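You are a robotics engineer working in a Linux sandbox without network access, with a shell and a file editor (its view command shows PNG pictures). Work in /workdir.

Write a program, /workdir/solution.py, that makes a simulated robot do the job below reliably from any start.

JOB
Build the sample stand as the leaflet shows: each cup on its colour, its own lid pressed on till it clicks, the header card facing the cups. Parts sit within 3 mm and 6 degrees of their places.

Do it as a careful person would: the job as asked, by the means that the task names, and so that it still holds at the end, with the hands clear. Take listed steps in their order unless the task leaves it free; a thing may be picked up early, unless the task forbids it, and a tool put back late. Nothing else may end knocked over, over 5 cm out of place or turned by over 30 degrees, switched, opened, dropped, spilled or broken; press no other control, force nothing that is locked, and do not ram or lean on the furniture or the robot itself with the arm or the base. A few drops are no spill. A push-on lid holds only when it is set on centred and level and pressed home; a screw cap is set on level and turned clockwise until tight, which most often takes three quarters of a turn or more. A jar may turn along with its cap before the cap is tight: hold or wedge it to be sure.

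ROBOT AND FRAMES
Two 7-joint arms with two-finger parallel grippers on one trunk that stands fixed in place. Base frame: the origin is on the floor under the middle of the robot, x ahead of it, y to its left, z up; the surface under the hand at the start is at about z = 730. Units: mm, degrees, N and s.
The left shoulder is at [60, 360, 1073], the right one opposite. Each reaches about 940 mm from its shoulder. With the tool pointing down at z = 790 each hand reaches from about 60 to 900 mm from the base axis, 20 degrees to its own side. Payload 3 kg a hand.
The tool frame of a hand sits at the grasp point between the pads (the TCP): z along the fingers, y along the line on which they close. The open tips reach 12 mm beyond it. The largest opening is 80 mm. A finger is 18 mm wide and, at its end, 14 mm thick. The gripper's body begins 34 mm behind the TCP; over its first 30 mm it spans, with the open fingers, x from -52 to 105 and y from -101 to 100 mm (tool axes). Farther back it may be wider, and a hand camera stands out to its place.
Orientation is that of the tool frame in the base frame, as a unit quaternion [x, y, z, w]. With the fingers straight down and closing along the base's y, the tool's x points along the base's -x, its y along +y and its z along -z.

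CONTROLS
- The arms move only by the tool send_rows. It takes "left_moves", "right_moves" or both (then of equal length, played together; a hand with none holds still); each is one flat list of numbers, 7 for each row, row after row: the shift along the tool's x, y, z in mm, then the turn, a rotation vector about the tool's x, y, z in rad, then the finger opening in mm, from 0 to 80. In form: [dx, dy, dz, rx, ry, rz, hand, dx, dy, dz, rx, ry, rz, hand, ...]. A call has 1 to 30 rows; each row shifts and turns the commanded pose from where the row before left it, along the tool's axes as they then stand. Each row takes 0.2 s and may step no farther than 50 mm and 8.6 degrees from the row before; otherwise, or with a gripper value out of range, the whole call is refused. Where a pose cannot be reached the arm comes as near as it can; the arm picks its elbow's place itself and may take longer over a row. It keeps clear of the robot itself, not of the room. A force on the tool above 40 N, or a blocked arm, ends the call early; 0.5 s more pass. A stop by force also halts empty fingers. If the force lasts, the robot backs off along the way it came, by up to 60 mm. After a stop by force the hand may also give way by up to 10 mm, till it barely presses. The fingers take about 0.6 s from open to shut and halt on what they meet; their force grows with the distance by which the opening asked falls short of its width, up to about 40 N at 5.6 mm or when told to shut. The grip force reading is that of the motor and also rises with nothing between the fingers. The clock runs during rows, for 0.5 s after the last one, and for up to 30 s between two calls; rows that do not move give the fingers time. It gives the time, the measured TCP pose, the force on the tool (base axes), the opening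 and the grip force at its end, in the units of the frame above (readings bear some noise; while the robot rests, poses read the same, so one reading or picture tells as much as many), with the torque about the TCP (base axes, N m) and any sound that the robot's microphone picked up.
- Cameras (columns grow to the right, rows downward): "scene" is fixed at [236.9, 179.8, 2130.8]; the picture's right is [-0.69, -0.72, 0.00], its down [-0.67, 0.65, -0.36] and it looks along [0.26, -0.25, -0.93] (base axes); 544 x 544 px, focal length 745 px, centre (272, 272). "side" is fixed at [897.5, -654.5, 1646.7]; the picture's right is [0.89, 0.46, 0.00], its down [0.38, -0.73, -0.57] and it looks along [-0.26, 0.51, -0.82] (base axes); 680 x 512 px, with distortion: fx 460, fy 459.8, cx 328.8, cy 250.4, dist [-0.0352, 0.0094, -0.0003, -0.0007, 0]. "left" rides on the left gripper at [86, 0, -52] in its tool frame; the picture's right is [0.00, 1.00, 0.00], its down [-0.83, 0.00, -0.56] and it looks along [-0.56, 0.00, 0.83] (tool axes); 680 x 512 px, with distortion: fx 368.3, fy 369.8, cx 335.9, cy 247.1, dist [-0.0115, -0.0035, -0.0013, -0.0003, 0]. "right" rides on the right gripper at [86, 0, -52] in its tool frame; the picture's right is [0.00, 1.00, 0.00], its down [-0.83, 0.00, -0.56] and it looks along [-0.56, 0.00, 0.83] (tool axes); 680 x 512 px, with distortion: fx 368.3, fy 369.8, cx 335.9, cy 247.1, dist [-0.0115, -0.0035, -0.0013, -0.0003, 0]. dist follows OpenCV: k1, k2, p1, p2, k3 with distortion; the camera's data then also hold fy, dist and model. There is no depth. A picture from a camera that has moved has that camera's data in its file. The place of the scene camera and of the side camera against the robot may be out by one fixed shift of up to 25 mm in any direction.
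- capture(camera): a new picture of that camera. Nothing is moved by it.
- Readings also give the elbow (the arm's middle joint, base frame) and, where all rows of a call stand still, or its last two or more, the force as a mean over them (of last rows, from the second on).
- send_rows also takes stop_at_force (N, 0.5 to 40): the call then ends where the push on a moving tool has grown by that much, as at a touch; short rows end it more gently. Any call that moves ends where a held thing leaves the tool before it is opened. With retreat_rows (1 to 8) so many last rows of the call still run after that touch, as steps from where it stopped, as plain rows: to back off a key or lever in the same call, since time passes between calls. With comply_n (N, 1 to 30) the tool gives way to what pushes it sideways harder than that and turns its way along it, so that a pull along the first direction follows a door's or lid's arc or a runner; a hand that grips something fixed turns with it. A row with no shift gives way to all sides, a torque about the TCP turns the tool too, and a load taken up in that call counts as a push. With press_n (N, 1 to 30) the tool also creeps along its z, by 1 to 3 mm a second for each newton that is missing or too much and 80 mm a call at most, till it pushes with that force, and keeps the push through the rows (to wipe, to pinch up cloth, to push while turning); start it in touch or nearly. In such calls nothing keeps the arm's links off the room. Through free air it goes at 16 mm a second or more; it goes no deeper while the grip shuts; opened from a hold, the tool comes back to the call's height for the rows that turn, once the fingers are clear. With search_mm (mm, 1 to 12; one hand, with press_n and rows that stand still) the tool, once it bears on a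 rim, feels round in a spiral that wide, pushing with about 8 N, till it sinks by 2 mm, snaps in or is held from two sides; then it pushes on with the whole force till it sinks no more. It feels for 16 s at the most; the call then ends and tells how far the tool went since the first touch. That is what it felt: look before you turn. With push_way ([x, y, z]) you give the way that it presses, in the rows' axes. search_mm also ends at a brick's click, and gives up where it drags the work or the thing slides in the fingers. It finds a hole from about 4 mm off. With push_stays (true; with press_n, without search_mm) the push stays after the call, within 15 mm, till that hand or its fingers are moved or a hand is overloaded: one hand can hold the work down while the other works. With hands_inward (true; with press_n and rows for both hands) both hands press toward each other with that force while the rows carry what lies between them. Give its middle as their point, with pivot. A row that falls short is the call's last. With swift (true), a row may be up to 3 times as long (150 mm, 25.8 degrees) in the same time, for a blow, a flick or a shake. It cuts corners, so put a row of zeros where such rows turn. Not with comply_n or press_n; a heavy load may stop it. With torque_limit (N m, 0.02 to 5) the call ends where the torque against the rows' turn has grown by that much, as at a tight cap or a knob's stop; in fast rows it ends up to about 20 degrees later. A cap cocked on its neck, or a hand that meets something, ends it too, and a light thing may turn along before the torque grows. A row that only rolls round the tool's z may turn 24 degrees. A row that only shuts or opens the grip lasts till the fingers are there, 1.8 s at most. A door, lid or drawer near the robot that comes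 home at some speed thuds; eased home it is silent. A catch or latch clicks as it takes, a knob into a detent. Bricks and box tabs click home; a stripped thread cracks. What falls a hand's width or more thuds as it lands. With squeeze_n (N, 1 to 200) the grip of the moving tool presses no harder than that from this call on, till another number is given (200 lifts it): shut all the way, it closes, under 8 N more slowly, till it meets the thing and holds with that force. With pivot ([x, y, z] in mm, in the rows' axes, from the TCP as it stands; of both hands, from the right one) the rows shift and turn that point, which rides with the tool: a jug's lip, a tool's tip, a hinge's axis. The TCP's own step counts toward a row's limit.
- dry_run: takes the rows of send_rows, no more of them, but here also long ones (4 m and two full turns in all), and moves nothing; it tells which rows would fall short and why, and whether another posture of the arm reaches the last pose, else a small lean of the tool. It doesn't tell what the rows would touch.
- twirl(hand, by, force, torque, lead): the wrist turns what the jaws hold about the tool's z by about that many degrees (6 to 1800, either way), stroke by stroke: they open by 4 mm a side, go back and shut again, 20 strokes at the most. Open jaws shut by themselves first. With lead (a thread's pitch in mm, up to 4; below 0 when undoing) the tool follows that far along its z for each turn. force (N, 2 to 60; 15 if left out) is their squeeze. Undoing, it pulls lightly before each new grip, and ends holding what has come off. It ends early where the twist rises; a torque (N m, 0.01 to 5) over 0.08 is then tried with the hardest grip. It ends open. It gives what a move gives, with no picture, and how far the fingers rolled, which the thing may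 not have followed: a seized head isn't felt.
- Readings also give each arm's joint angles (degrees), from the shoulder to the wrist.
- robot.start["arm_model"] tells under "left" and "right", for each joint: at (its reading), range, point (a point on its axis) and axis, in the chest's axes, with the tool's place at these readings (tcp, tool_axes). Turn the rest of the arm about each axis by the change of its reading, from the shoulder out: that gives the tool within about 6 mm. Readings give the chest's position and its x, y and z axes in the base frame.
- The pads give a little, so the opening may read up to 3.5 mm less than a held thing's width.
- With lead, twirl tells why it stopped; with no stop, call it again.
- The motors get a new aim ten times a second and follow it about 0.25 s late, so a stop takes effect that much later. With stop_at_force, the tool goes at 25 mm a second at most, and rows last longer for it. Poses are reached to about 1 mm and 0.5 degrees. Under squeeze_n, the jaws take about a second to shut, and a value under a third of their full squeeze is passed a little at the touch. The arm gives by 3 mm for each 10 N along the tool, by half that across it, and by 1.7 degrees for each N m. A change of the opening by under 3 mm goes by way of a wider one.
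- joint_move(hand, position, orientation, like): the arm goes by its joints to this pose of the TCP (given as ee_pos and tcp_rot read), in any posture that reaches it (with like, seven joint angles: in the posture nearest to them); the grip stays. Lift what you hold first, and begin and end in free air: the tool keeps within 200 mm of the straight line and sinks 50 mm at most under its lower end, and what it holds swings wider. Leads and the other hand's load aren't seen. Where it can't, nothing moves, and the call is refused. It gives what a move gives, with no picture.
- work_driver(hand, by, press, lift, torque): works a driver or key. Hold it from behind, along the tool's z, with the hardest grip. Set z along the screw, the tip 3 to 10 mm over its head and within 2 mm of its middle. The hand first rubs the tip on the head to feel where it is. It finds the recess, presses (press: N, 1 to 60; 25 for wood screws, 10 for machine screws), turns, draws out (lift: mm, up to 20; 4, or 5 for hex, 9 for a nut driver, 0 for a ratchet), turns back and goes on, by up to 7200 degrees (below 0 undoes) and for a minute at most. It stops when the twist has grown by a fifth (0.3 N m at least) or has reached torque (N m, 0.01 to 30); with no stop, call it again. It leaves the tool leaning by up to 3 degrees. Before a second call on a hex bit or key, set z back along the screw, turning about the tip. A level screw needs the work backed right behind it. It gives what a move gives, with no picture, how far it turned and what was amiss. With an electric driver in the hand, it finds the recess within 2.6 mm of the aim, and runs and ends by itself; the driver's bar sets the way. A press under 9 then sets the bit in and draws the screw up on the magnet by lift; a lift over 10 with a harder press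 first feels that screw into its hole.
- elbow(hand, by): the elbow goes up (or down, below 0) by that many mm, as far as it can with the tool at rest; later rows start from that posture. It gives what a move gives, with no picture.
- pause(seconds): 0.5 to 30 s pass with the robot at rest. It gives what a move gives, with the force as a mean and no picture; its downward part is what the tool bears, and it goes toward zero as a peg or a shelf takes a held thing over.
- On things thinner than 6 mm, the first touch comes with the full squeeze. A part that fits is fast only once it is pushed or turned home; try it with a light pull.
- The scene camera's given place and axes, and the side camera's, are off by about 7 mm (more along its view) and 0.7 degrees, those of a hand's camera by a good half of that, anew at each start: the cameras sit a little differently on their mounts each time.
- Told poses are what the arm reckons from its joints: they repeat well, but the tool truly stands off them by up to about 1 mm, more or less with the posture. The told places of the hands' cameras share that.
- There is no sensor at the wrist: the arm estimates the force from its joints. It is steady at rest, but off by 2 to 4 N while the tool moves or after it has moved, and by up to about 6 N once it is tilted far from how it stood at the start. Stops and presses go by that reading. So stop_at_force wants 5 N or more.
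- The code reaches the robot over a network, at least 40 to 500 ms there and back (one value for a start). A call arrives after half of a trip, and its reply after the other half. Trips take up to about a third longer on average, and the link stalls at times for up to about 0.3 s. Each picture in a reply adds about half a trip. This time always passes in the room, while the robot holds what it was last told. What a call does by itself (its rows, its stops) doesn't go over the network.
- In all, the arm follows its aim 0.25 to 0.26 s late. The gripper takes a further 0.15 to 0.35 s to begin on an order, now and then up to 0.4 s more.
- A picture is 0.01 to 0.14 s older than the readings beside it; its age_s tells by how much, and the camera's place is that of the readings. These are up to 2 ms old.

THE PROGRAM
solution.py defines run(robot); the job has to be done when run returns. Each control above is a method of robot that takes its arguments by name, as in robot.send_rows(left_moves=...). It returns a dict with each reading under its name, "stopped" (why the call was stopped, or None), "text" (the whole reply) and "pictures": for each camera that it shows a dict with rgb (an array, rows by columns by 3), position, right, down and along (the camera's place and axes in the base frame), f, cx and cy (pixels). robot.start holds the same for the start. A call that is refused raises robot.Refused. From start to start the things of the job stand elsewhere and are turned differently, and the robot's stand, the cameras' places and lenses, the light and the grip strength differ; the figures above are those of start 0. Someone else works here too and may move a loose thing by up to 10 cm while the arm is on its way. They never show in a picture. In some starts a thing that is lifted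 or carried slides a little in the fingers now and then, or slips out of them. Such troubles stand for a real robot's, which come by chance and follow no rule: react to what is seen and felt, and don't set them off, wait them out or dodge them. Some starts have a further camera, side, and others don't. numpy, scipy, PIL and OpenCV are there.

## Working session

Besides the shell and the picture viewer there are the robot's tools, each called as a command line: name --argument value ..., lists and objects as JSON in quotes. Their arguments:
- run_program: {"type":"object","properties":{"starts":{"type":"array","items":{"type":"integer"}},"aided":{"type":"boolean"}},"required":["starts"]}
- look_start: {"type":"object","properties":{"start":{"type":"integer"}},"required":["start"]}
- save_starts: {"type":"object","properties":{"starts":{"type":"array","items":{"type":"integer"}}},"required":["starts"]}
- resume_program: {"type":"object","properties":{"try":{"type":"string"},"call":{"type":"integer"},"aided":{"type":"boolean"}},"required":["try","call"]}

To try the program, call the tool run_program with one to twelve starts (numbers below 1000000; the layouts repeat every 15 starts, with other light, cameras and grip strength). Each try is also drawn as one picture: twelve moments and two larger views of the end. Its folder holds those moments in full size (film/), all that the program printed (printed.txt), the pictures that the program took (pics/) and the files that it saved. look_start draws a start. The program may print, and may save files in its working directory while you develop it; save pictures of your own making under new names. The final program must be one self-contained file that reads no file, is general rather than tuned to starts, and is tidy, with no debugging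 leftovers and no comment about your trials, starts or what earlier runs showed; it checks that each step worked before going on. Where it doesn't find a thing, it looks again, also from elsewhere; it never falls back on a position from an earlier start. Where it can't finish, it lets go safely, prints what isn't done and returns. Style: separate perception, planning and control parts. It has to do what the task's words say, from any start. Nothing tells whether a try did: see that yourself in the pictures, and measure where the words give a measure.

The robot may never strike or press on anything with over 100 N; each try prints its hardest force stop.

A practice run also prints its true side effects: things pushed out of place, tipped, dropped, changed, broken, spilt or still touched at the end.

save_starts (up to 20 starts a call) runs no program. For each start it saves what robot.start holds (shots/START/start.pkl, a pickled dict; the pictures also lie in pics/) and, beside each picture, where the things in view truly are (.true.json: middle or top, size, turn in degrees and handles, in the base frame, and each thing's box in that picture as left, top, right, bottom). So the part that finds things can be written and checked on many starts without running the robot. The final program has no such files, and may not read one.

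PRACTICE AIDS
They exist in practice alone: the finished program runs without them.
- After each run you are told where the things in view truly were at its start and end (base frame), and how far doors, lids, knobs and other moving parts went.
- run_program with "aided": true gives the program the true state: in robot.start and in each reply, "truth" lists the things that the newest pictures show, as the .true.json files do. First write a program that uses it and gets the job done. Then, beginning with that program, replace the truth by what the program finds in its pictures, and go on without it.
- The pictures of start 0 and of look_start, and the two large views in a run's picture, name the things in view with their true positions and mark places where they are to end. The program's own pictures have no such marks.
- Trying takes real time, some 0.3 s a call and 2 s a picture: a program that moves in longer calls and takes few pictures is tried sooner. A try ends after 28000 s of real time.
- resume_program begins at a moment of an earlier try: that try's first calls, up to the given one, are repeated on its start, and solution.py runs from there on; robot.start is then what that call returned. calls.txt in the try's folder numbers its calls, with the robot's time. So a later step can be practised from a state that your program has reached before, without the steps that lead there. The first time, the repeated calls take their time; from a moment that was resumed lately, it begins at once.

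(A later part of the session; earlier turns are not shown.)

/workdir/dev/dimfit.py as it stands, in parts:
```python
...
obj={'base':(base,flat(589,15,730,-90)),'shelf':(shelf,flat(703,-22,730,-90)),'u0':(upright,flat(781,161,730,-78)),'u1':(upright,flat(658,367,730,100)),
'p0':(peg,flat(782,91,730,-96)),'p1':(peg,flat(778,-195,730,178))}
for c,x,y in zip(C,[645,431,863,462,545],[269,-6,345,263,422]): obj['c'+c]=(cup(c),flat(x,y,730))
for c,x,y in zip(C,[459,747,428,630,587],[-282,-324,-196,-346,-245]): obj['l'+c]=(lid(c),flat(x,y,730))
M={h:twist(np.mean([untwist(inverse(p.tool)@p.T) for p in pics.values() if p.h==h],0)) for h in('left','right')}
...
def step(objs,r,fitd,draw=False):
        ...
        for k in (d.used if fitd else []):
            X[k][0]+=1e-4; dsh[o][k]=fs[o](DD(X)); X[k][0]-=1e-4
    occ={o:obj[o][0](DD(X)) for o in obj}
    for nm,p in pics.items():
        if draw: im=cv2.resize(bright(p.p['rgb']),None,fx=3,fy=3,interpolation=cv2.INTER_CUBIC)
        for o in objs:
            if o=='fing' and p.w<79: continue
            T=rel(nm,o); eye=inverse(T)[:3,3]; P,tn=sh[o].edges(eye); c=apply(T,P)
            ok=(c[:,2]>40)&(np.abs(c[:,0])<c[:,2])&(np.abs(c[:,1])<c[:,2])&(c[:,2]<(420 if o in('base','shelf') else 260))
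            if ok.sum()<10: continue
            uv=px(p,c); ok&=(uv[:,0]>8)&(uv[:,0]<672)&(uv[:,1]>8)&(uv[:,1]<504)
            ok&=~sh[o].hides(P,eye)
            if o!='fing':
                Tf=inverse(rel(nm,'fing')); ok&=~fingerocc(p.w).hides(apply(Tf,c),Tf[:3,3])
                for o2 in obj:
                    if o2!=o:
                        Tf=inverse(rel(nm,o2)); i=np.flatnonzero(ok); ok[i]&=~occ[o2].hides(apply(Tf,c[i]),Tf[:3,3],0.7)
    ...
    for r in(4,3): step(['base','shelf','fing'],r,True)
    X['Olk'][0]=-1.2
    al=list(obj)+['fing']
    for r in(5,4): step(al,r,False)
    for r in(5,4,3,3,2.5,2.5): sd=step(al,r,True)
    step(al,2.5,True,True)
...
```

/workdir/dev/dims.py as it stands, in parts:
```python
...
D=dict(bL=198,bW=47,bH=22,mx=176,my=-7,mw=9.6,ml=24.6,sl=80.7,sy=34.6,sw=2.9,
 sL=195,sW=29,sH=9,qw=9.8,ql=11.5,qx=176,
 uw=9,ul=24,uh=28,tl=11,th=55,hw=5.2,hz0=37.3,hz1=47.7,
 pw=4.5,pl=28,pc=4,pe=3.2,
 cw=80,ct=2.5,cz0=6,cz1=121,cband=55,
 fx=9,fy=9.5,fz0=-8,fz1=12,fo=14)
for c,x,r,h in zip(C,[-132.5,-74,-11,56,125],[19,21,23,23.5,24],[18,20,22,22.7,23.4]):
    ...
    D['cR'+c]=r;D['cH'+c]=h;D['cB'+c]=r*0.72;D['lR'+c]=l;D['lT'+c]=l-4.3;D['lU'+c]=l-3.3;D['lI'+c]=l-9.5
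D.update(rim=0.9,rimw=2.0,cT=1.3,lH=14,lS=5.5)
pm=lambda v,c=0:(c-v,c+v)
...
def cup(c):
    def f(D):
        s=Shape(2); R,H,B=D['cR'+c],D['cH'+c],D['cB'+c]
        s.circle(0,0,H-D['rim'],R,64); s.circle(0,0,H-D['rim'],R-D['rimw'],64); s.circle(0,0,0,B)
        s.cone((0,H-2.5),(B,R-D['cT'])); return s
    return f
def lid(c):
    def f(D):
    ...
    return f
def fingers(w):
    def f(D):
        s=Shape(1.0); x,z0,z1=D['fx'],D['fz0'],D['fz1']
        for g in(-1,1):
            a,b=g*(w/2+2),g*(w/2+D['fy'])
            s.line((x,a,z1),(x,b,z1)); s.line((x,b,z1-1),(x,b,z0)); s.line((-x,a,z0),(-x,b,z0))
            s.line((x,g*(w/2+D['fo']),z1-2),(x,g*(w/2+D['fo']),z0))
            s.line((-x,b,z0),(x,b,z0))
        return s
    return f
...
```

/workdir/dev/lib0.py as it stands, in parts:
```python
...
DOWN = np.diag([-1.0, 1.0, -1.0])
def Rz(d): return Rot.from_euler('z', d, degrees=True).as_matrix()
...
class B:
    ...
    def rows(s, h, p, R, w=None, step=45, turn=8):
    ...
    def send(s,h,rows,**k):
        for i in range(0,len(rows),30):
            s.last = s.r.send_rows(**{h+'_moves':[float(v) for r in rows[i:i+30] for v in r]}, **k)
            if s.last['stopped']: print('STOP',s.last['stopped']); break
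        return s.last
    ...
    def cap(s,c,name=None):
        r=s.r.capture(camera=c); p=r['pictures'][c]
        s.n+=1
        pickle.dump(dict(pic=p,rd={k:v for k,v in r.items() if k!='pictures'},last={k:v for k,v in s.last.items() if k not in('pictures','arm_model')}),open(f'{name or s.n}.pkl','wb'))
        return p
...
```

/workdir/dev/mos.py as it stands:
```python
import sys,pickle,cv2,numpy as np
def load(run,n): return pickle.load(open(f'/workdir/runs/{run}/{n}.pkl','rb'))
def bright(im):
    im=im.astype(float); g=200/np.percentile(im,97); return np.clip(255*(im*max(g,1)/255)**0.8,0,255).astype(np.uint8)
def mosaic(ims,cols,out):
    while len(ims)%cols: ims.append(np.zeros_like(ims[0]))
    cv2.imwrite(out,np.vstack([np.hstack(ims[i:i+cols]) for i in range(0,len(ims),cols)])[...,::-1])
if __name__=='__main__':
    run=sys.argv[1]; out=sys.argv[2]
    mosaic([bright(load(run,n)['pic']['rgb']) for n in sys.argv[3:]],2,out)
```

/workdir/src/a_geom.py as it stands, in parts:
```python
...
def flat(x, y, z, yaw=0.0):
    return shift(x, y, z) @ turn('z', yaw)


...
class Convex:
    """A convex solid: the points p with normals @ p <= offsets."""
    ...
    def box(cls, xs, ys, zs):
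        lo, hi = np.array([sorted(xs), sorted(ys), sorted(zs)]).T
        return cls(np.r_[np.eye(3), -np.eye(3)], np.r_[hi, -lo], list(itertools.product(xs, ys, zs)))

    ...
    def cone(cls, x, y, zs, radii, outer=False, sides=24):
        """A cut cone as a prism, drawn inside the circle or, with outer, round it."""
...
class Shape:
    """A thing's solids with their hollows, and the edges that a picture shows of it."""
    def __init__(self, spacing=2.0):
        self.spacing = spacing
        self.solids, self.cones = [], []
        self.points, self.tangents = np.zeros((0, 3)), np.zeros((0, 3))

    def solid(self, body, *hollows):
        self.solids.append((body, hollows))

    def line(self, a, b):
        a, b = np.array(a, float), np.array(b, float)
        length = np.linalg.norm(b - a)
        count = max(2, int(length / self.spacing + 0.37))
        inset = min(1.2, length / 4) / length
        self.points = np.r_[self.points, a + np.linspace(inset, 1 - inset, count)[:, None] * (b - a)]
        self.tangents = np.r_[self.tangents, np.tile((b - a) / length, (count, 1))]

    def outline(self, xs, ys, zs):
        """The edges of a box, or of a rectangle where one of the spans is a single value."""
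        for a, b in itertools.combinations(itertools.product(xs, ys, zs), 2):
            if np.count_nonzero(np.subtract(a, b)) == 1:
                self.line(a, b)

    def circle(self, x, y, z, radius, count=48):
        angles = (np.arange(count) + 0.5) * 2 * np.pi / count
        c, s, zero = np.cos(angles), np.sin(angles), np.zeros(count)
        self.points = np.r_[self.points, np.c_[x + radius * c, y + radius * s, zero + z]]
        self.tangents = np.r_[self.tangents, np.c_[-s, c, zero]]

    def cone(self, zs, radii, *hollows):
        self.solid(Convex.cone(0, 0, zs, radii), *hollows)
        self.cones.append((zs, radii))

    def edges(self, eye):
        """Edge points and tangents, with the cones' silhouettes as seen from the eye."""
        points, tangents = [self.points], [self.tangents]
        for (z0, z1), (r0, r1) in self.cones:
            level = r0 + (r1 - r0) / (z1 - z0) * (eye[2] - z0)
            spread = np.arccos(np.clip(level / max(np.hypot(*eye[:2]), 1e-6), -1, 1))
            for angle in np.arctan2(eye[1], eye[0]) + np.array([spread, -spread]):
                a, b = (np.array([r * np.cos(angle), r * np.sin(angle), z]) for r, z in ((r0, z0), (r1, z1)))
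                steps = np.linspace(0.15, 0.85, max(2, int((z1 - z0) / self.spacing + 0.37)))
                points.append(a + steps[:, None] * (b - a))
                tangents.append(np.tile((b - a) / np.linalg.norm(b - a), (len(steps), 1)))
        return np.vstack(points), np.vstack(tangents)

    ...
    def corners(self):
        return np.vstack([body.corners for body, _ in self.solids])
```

```bash
cd /workdir/dev; python3 - <<'E'
s=open('dims.py').read()
s=s.replace("fz0=-8,fz1=12","fz0=-4.6,fz1=9.7")
s=s.replace("D.update(rim=0.9","for c in C: D['b0'+c]=0.3*D['cH'+c]; D['b1'+c]=0.64*D['cH'+c]\nD.update(gl=35,gw=14.5,gh=20,gp=22,gq=6,rim=0.9")
s=s.replace("        s.cone((0,H-2.5),(B,R-D['cT'])); return s","        s.cone((0,H-2.5),(B,R-D['cT']))\n        for k in('b0','b1'): s.circle(0,0,D[k+c],B+(R-D['cT']-B)*D[k+c]/(H-2.5))\n        return s")
s=s.replace("def fingers(w):","""def card(D):
    s=Shape(3); w,t=D['cw'],D['ct']
    s.outline(pm(w),pm(t),(D['cz0'],D['cz1'])); s.line((-w,-t,D['cband']),(w,-t,D['cband']))
    s.solid(Convex.box(pm(w),pm(t),(D['cz0'],D['cz1'])))
    s.outline(pm(D['gl']),pm(D['gp']),(0,D['gq'])); s.solid(Convex.box(pm(D['gl']),pm(D['gp']),(0,D['gq'])))
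    s.outline(pm(D['gl']),pm(D['gw']),(D['gq'],D['gh'])); s.solid(Convex.box(pm(D['gl']),pm(D['gw']),(0,D['gh'])))
    return s
def fingers(w):""").replace("cband=55","cband=62")
open('dims.py','w').write(s)
s=open('dimfit.py').read()
s=s.replace("'p0':(peg","'card':(card,flat(881,-260,730,-85)),'p0':(peg").replace("[459,747,428,630,587],[-282,-324,-196,-346,-245]","[459,747,428,630,583],[-282,-324,-196,-346,-245]").replace("X['Olk'][0]=-1.2","")
s=s.replace("for r in(5,4,3,3,2.5,2.5)","for r in(6,6,5,4,3,3,2.5,2.5)").replace("if o in('base','shelf') else 260","if o in('base','shelf','card') else 260")
open('dimfit.py','w').write(s)
E
python3 dimfit.py | tail -4;python3 - <<'E'
from dims import *
def crop(n,x,y,w=230,h=170): return cv2.imread(f'ov/{n}.png')[y*3:(y+h)*3,x*3:(x+w)*3,::-1]
mosaic([crop('card_0',220,190),crop('card_2',170,230),crop('cupg_1',220,150),crop('base_l1',20,340)],2,'a.png')
E
```

```text
2.5 {'base': 0.12, 'shelf': 0.1, 'u0': 0.2, 'u1': 0.18, 'cy': 0.2, 'fing': 0.16, 'p0': 0.1, 'cb': 0.19, 'lk': 0.4, 'card': 0.25, 'cg': 0.14, 'lg': 0.35, 'lr': 0.35, 'ly': 0.27, 'p1': 0.14, 'lb': 0.29, 'ck': 0.17, 'cr': 0.14} [ 4.57 -1.4   2.66 -0.06 -0.18  0.17] [-2.13  0.13  1.94 -0.27  0.07  0.26] [-0.31 -0.37  0.  ]
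bL=197.73 bW=46.79 bH=21.82 mx=175.83 my=-6.91 mw=9.50 ml=24.46 sl=80.82 sy=34.07 sw=2.93 sL=194.76 sW=28.89 sH=8.75 qw=9.97 ql=11.48 qx=175.86 uw=8.78 ul=23.70 uh=27.44 tl=10.86 th=54.47 hw=5.34 hz0=36.87±0.1 hz1=47.25 pw=4.39 pl=27.81 pc=3.10±0.3 pe=3.20 cw=79.47 ct=2.52 cz0=6.54 cz1=120.44 cband=63.27 fx=9.60 fy=8.85 fz0=-4.82 fz1=9.38±0.1 fo=13.62 xy=-132.08 ry=18.92 hy=18.08 sxy=-132.01 xg=-74.01 rg=20.70 hg=19.92 sxg=-73.97 xr=-11.23 rr=22.81 hr=22.02 sxr=-11.23 xb=55.25 rb=23.40 hb=22.69 sxb=55.22 xk=124.53 rk=23.89 hk=23.28 sxk=124.48 cRy=20.37 cHy=42.08±0.6 cBy=14.99 lRy=21.85 lTy=17.78 lUy=18.40 lIy=13.21 cRg=22.66 cHg=47.05±0.6 cBg=16.84 lRg=24.15 lTg=20.06 lUg=20.72 lIg=15.22 cRr=24.97±0.2 cHr=50.09±0.6 cBr=18.67±0.3 lRr=26.71 lTr=22.57 lUr=23.24 lIr=17.56 cRb=26.36 cHb=56.00±0.6 cBb=19.52 lRb=27.87 lTb=23.72 lUb=24.32 lIb=19.04 cRk=27.91 cHk=64.02±0.6 cBk=20.07 lRk=29.43 lTk=25.27 lUk=26.06 lIk=20.32 b0y=14.82 b1y=27.59 b0g=16.70±0.1 b1g=31.04±0.1 b0r=17.70±0.2 b1r=33.02±0.2 b0b=19.99±0.2 b1b=37.40±0.4 b0k=23.05±0.1 b1k=42.87 gl=36.12±0.1 gw=17.75±0.2 gh=20.35±0.1 gp=20.45±0.2 gq=6.59 rim=0.66±0.6 rimw=1.87 cT=1.41 lH=13.83 lS=5.15
base [-0.32 -0.02 -0.  ]; shelf [ 0.    0.26 -0.18]; u0 [-0.01 -0.26  0.15]; u1 [ 0.33 -0.23 -0.3 ]; card [-0.34  0.18 -0.09]; p0 [-0.02 -0.07  0.16]; p1 [ 0.03 -0.19 -0.14]; cy [ 0.2   0.08 -0.  ]; cg [0.58 0.48 0.  ]; cr [-0.12  0.34  0.  ]; cb [0.49 0.35 0.  ]; ck [0.21 0.25 0.  ]; ly [ 0.06  0.95 -0.  ]; lg [-0.19  0.53 -0.  ]; lr [-0.22  0.47 -0.  ]; lb [-0.27  0.71 -0.  ]; lk [ 0.68  0.6  -0.  ]; 
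[0.21 0.19 0.18 0.02 0.02 0.03]
```

View /workdir/dev/a.png

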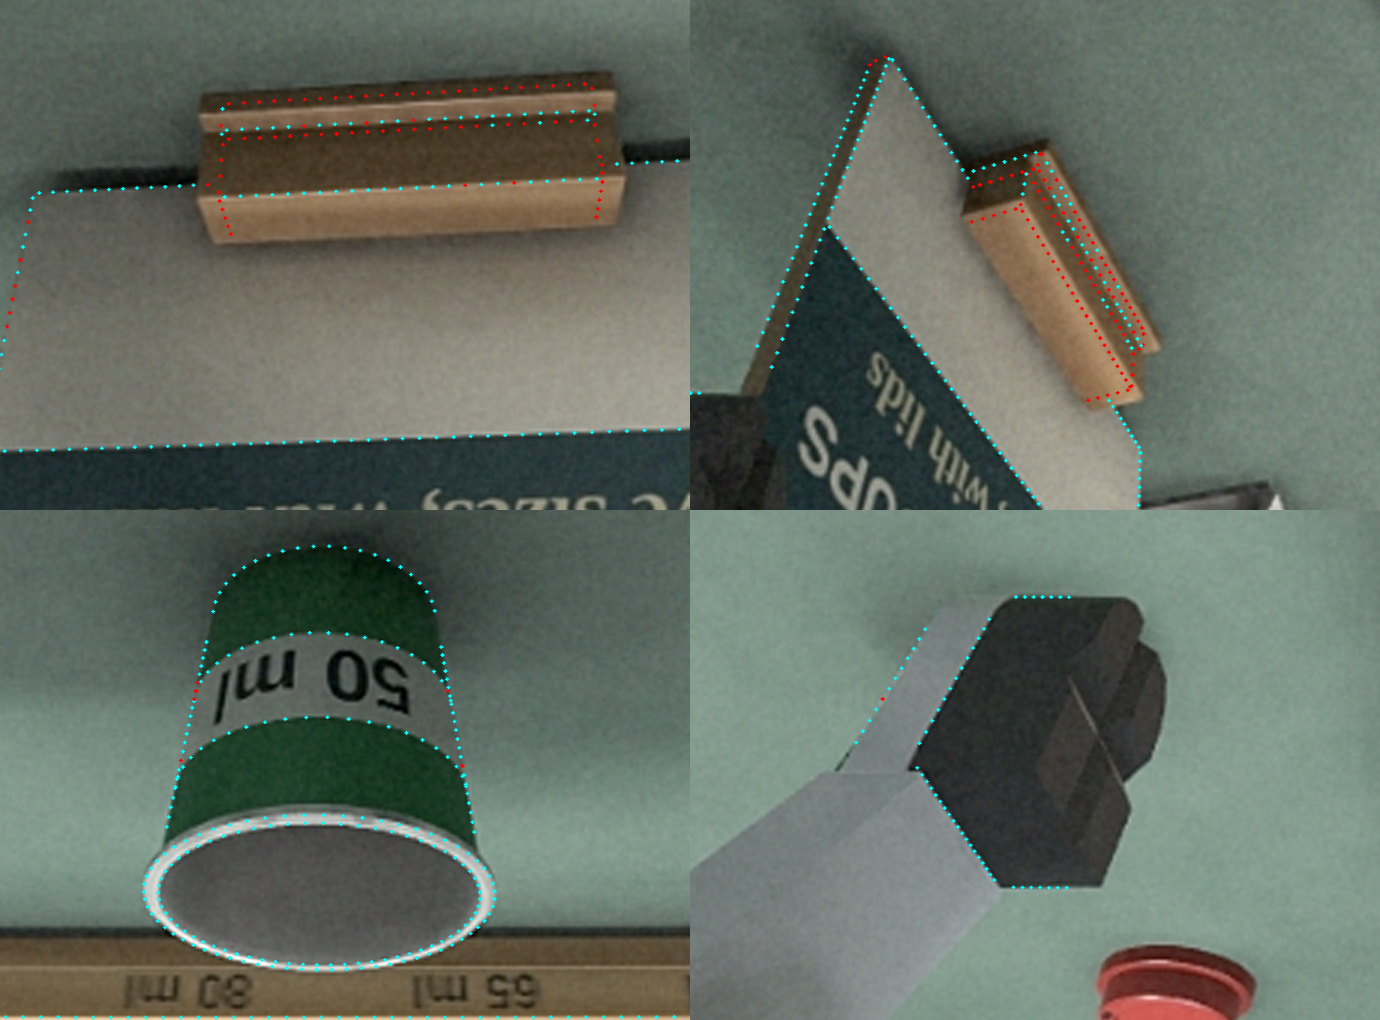

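```bash
cd /workdir/dev; sed -i 's/gl=35,gw=14.5,gh=20,gp=22,gq=6/gl=40,gw=16,gh=22,gp=23,gq=6/' dims.py; python3 dimfit.py | tail -3 | head -1 | tr ' ' '\n' | grep '^g\|^f' | tr '\n' ' '
cd ../src; cat > b_parts.py <<'E'

# ======================================================================================
# The kit: each part's shape in its own frame, with z up from its underside
# ======================================================================================

COLOURS = ('yellow', 'green', 'red', 'blue', 'black')
DOT_X = dict(zip(COLOURS, (-132.15, -74.05, -11.25, 55.3, 124.6)))
DOT_RADIUS = dict(zip(COLOURS, (18.9, 20.7, 22.8, 23.4, 23.9)))
HOLE_RADIUS = dict(zip(COLOURS, (18.1, 19.9, 22.0, 22.7, 23.3)))
CUP_HEIGHT = dict(zip(COLOURS, (42.0, 47.0, 50.0, 56.0, 64.0)))
CUP_RADIUS = dict(zip(COLOURS, (20.4, 22.7, 25.0, 26.4, 28.0)))
CUP_FOOT = dict(zip(COLOURS, (15.0, 16.85, 18.7, 19.5, 20.1)))
LID_RADIUS = dict(zip(COLOURS, (21.9, 24.2, 26.7, 27.9, 29.5)))
LID_HEIGHT, LID_SKIRT, LID_OVERLAP = 13.9, 5.2, 4.0
BASE_TOP, ROW_Y, MORTISE_X, MORTISE_FLOOR = 21.9, -6.95, 175.95, 11.0
SLOT_Y, SLOT_FLOOR = 34.1, 11.0
SHOULDER, UPRIGHT_HEIGHT, CROSS_HOLE_Z = 27.6, 54.7, 42.1
SHELF_THICKNESS = 8.8
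PEG_SIDE, PEG_HALF = 8.8, 27.9
CARD_HEIGHT, CARD_BAND, CARD_SEAT = 114.5, 57.0, 6.2


def span(half, middle=0.0):
    return middle - half, middle + half


def base_shape():
    shape = Shape(4.0)
    pockets = [(span(9.5, x), span(24.5, ROW_Y), MORTISE_FLOOR) for x in span(MORTISE_X)]
    pockets.append((span(80.85), span(2.95, SLOT_Y), SLOT_FLOOR))
    shape.outline(span(197.85), span(46.85), (BASE_TOP,))
    for colour in COLOURS:
        shape.circle(DOT_X[colour], ROW_Y, BASE_TOP, DOT_RADIUS[colour])
    shape.spacing = 2.0
    for xs, ys, _ in pockets:
        shape.outline(xs, ys, (BASE_TOP,))
    shape.solid(Convex.box(span(197.85), span(46.85), (0, BASE_TOP)),
                *(Convex.box(xs, ys, (floor, BASE_TOP + 1)) for xs, ys, floor in pockets))
    return shape


def shelf_shape():
    shape = Shape(3.0)
    faces, through = (0, SHELF_THICKNESS), (-1, SHELF_THICKNESS + 1)
    shape.outline(span(194.85), span(28.9), faces)
    hollows = []
    for x in span(MORTISE_X):
        shape.outline(span(10.0, x), span(11.5), faces)
        hollows.append(Convex.box(span(10.0, x), span(11.5), through))
    for colour in COLOURS:
        for z in faces:
            shape.circle(DOT_X[colour], 0, z, HOLE_RADIUS[colour], 40)
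        hollows.append(Convex.cone(DOT_X[colour], 0, through, [HOLE_RADIUS[colour]] * 2, outer=True))
    shape.solid(Convex.box(span(194.85), span(28.9), faces), *hollows)
    return shape


def upright_shape():
    shape = Shape(1.8)
    thick, foot, tenon = 8.8, 23.75, 10.85
    profile = [(-foot, 0), (foot, 0), (foot, SHOULDER), (tenon, SHOULDER), (tenon, UPRIGHT_HEIGHT),
               (-tenon, UPRIGHT_HEIGHT), (-tenon, SHOULDER), (-foot, SHOULDER)]
    for a, b in zip(profile, profile[1:] + profile[:1]):
        shape.line((-thick, *a), (thick, *a))
        for x in span(thick):
            shape.line((x, *a), (x, *b))
    for y in span(tenon):
        shape.outline(span(5.3), (y,), span(5.25, CROSS_HOLE_Z))
    shape.solid(Convex.box(span(thick), span(foot), (0, SHOULDER)))
    shape.solid(Convex.box(span(thick), span(tenon), (0, UPRIGHT_HEIGHT)),
                Convex.box(span(5.3), span(tenon + 1), span(5.25, CROSS_HOLE_Z)))
    return shape


def peg_shape():
    shape = Shape(1.3)
    half, nose, straight = PEG_SIDE / 2, 3.2, PEG_HALF - 3.1
    for x, z in itertools.product((-1, 1), repeat=2):
        shape.line((x * half, -straight, half + z * half), (x * half, straight, half + z * half))
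        for y in (-1, 1):
            shape.line((x * half, y * straight, half + z * half), (x * nose, y * PEG_HALF, half + z * nose))
    for y in span(PEG_HALF):
        shape.outline(span(nose), (y,), span(nose, half))
    shape.solid(Convex.box(span(half), span(straight), (0, PEG_SIDE)))
    shape.solid(Convex.box(span(nose), span(PEG_HALF), span(nose, half)))
    return shape


def cup_wall(colour, z):
    """The radius of a cup's wall at a height."""
    return np.interp(z, (0, CUP_HEIGHT[colour] - 2.5), (CUP_FOOT[colour], CUP_RADIUS[colour] - 1.4))


def cup_shape(colour):
    shape = Shape(2.5)
    height, radius = CUP_HEIGHT[colour], CUP_RADIUS[colour]
    for z in (0, 0.355 * height, 0.662 * height):
        shape.circle(0, 0, z, cup_wall(colour, z), 40)
    shape.tube(height - 0.9, radius - 0.95, 0.95)
    shape.cone((0, height - 2.5), (CUP_FOOT[colour], cup_wall(colour, height)))
    return shape


def lid_shape(colour):
    shape = Shape(2.5)
    radius = LID_RADIUS[colour]
    neck, crown = radius - 3.45, radius - 4.15
    for z, r in ((0, radius), (LID_SKIRT, radius), (LID_SKIRT, neck), (LID_HEIGHT, crown)):
        shape.circle(0, 0, z, r, 56)
    shape.cone((0, LID_SKIRT), (radius, radius))
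    shape.cone((LID_SKIRT, LID_HEIGHT), (neck, crown))
    return shape


def card_shape():
    """The header card; its print faces -y."""
    shape = Shape(3.0)
    size = span(79.7), span(2.5), (0, CARD_HEIGHT)
    shape.outline(*size)
    shape.line((-79.7, -2.5, CARD_BAND), (79.7, -2.5, CARD_BAND))
    shape.solid(Convex.box(*size))
    return shape


def holder_shape():
    """The wooden foot in which the card stands at first."""
    shape = Shape(2.5)
    blocks = [(span(23.0), (0, CARD_SEAT))] + [((side * 3.0, side * 16.5), (CARD_SEAT, 21.8)) for side in (-1, 1)]
    for ys, zs in blocks:
        shape.outline(span(39.9), ys, zs)
        shape.solid(Convex.box(span(39.9), ys, zs))
    return shape


def finger_shape(opening):
    """The two fingers in the tool frame, with the edges that the hand's own camera sees."""
    shape = Shape(1.0)
    front, tip, heel = 9.6, 9.4, -4.8
    for side in (-1, 1):
        face, inner, back, outer = (side * (opening / 2 + y) for y in (-0.5, 2.5, 8.85, 13.6))
        shape.line((front, inner, tip), (front, back, tip))
        shape.line((front, back, tip - 1), (front, back, heel))
        shape.line((front, outer, tip - 2), (front, outer, heel))
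        shape.line((-front, inner, heel), (-front, back, heel))
        shape.line((-front, back, heel), (front, back, heel))
        shape.solid(Convex.box(span(9.8), (face, outer + side), (heel - 0.5, 11)))
        shape.solid(Convex.box(span(11), (back - side, side * (opening / 2 + 27)), (-36, heel)))
    return shape

E
python3 - <<'E'
s=open('a_geom.py').read()
s=s.replace("        self.solids, self.cones = [], []\n","        self.solids, self.cones, self.tubes = [], [], []\n")
s=s.replace('''    def edges(self, eye):
        """Edge points and tangents, with the cones' silhouettes as seen from the eye."""
        points, tangents = [self.points], [self.tangents]
''','''    def tube(self, z, radius, thickness):
        """A rolled rim."""
        core = Shape()
        core.circle(0, 0, z, radius, 56)
        self.tubes.append((core, thickness))

    def edges(self, eye):
        """Edge points and tangents, with the silhouettes of round bodies as seen from the eye."""
        points, tangents = [self.points], [self.tangents]
        for core, thickness in self.tubes:
            across = np.cross(core.tangents, eye - core.points)
            across *= thickness / np.linalg.norm(across, axis=1, keepdims=True)
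            points += [core.points + across, core.points - across]
            tangents += [core.tangents] * 2
''')
s=s.replace('''        return np.vstack([body.corners for body, _ in self.solids])
''','''        return np.vstack([body.corners for body, _ in self.solids] + [core.points for core, _ in self.tubes])
''')
open('a_geom.py','w').write(s)
E
cd /workdir;  cat dev/lib0.py > solution.py; cat >> solution.py <<'E'
def run(robot):
    b=B(robot); t=time.time()
    def goy(h,p,yaw):
        R=Rz(yaw)@DOWN
        b.send(h,b.rows(h,np.array(p,float),R))
    goy('left',[400,520,1020],0)
    for h,s in (('right',-1),('left',1)):
        for i,(x,y,z,yaw) in enumerate([(400,400,1000,0),(400,110,1000,0),(650,110,1000,0),(650,400,1000,0),(810,430,1040,90),(560,300,960,90),(660,170,980,165)]):
            goy(h,[x,s*y,z],-s*yaw); b.cap(h,f'{h}{i}')
        goy(h,[400,s*520,1020],0)
    print('real',round(time.time()-t))
E
```

```text
fx=9.60 fy=8.85 fz0=-4.81 fz1=9.38±0.1 fo=13.61 gl=39.82 gw=19.24±0.1 gh=20.88 gp=24.95 gq=5.30 
```

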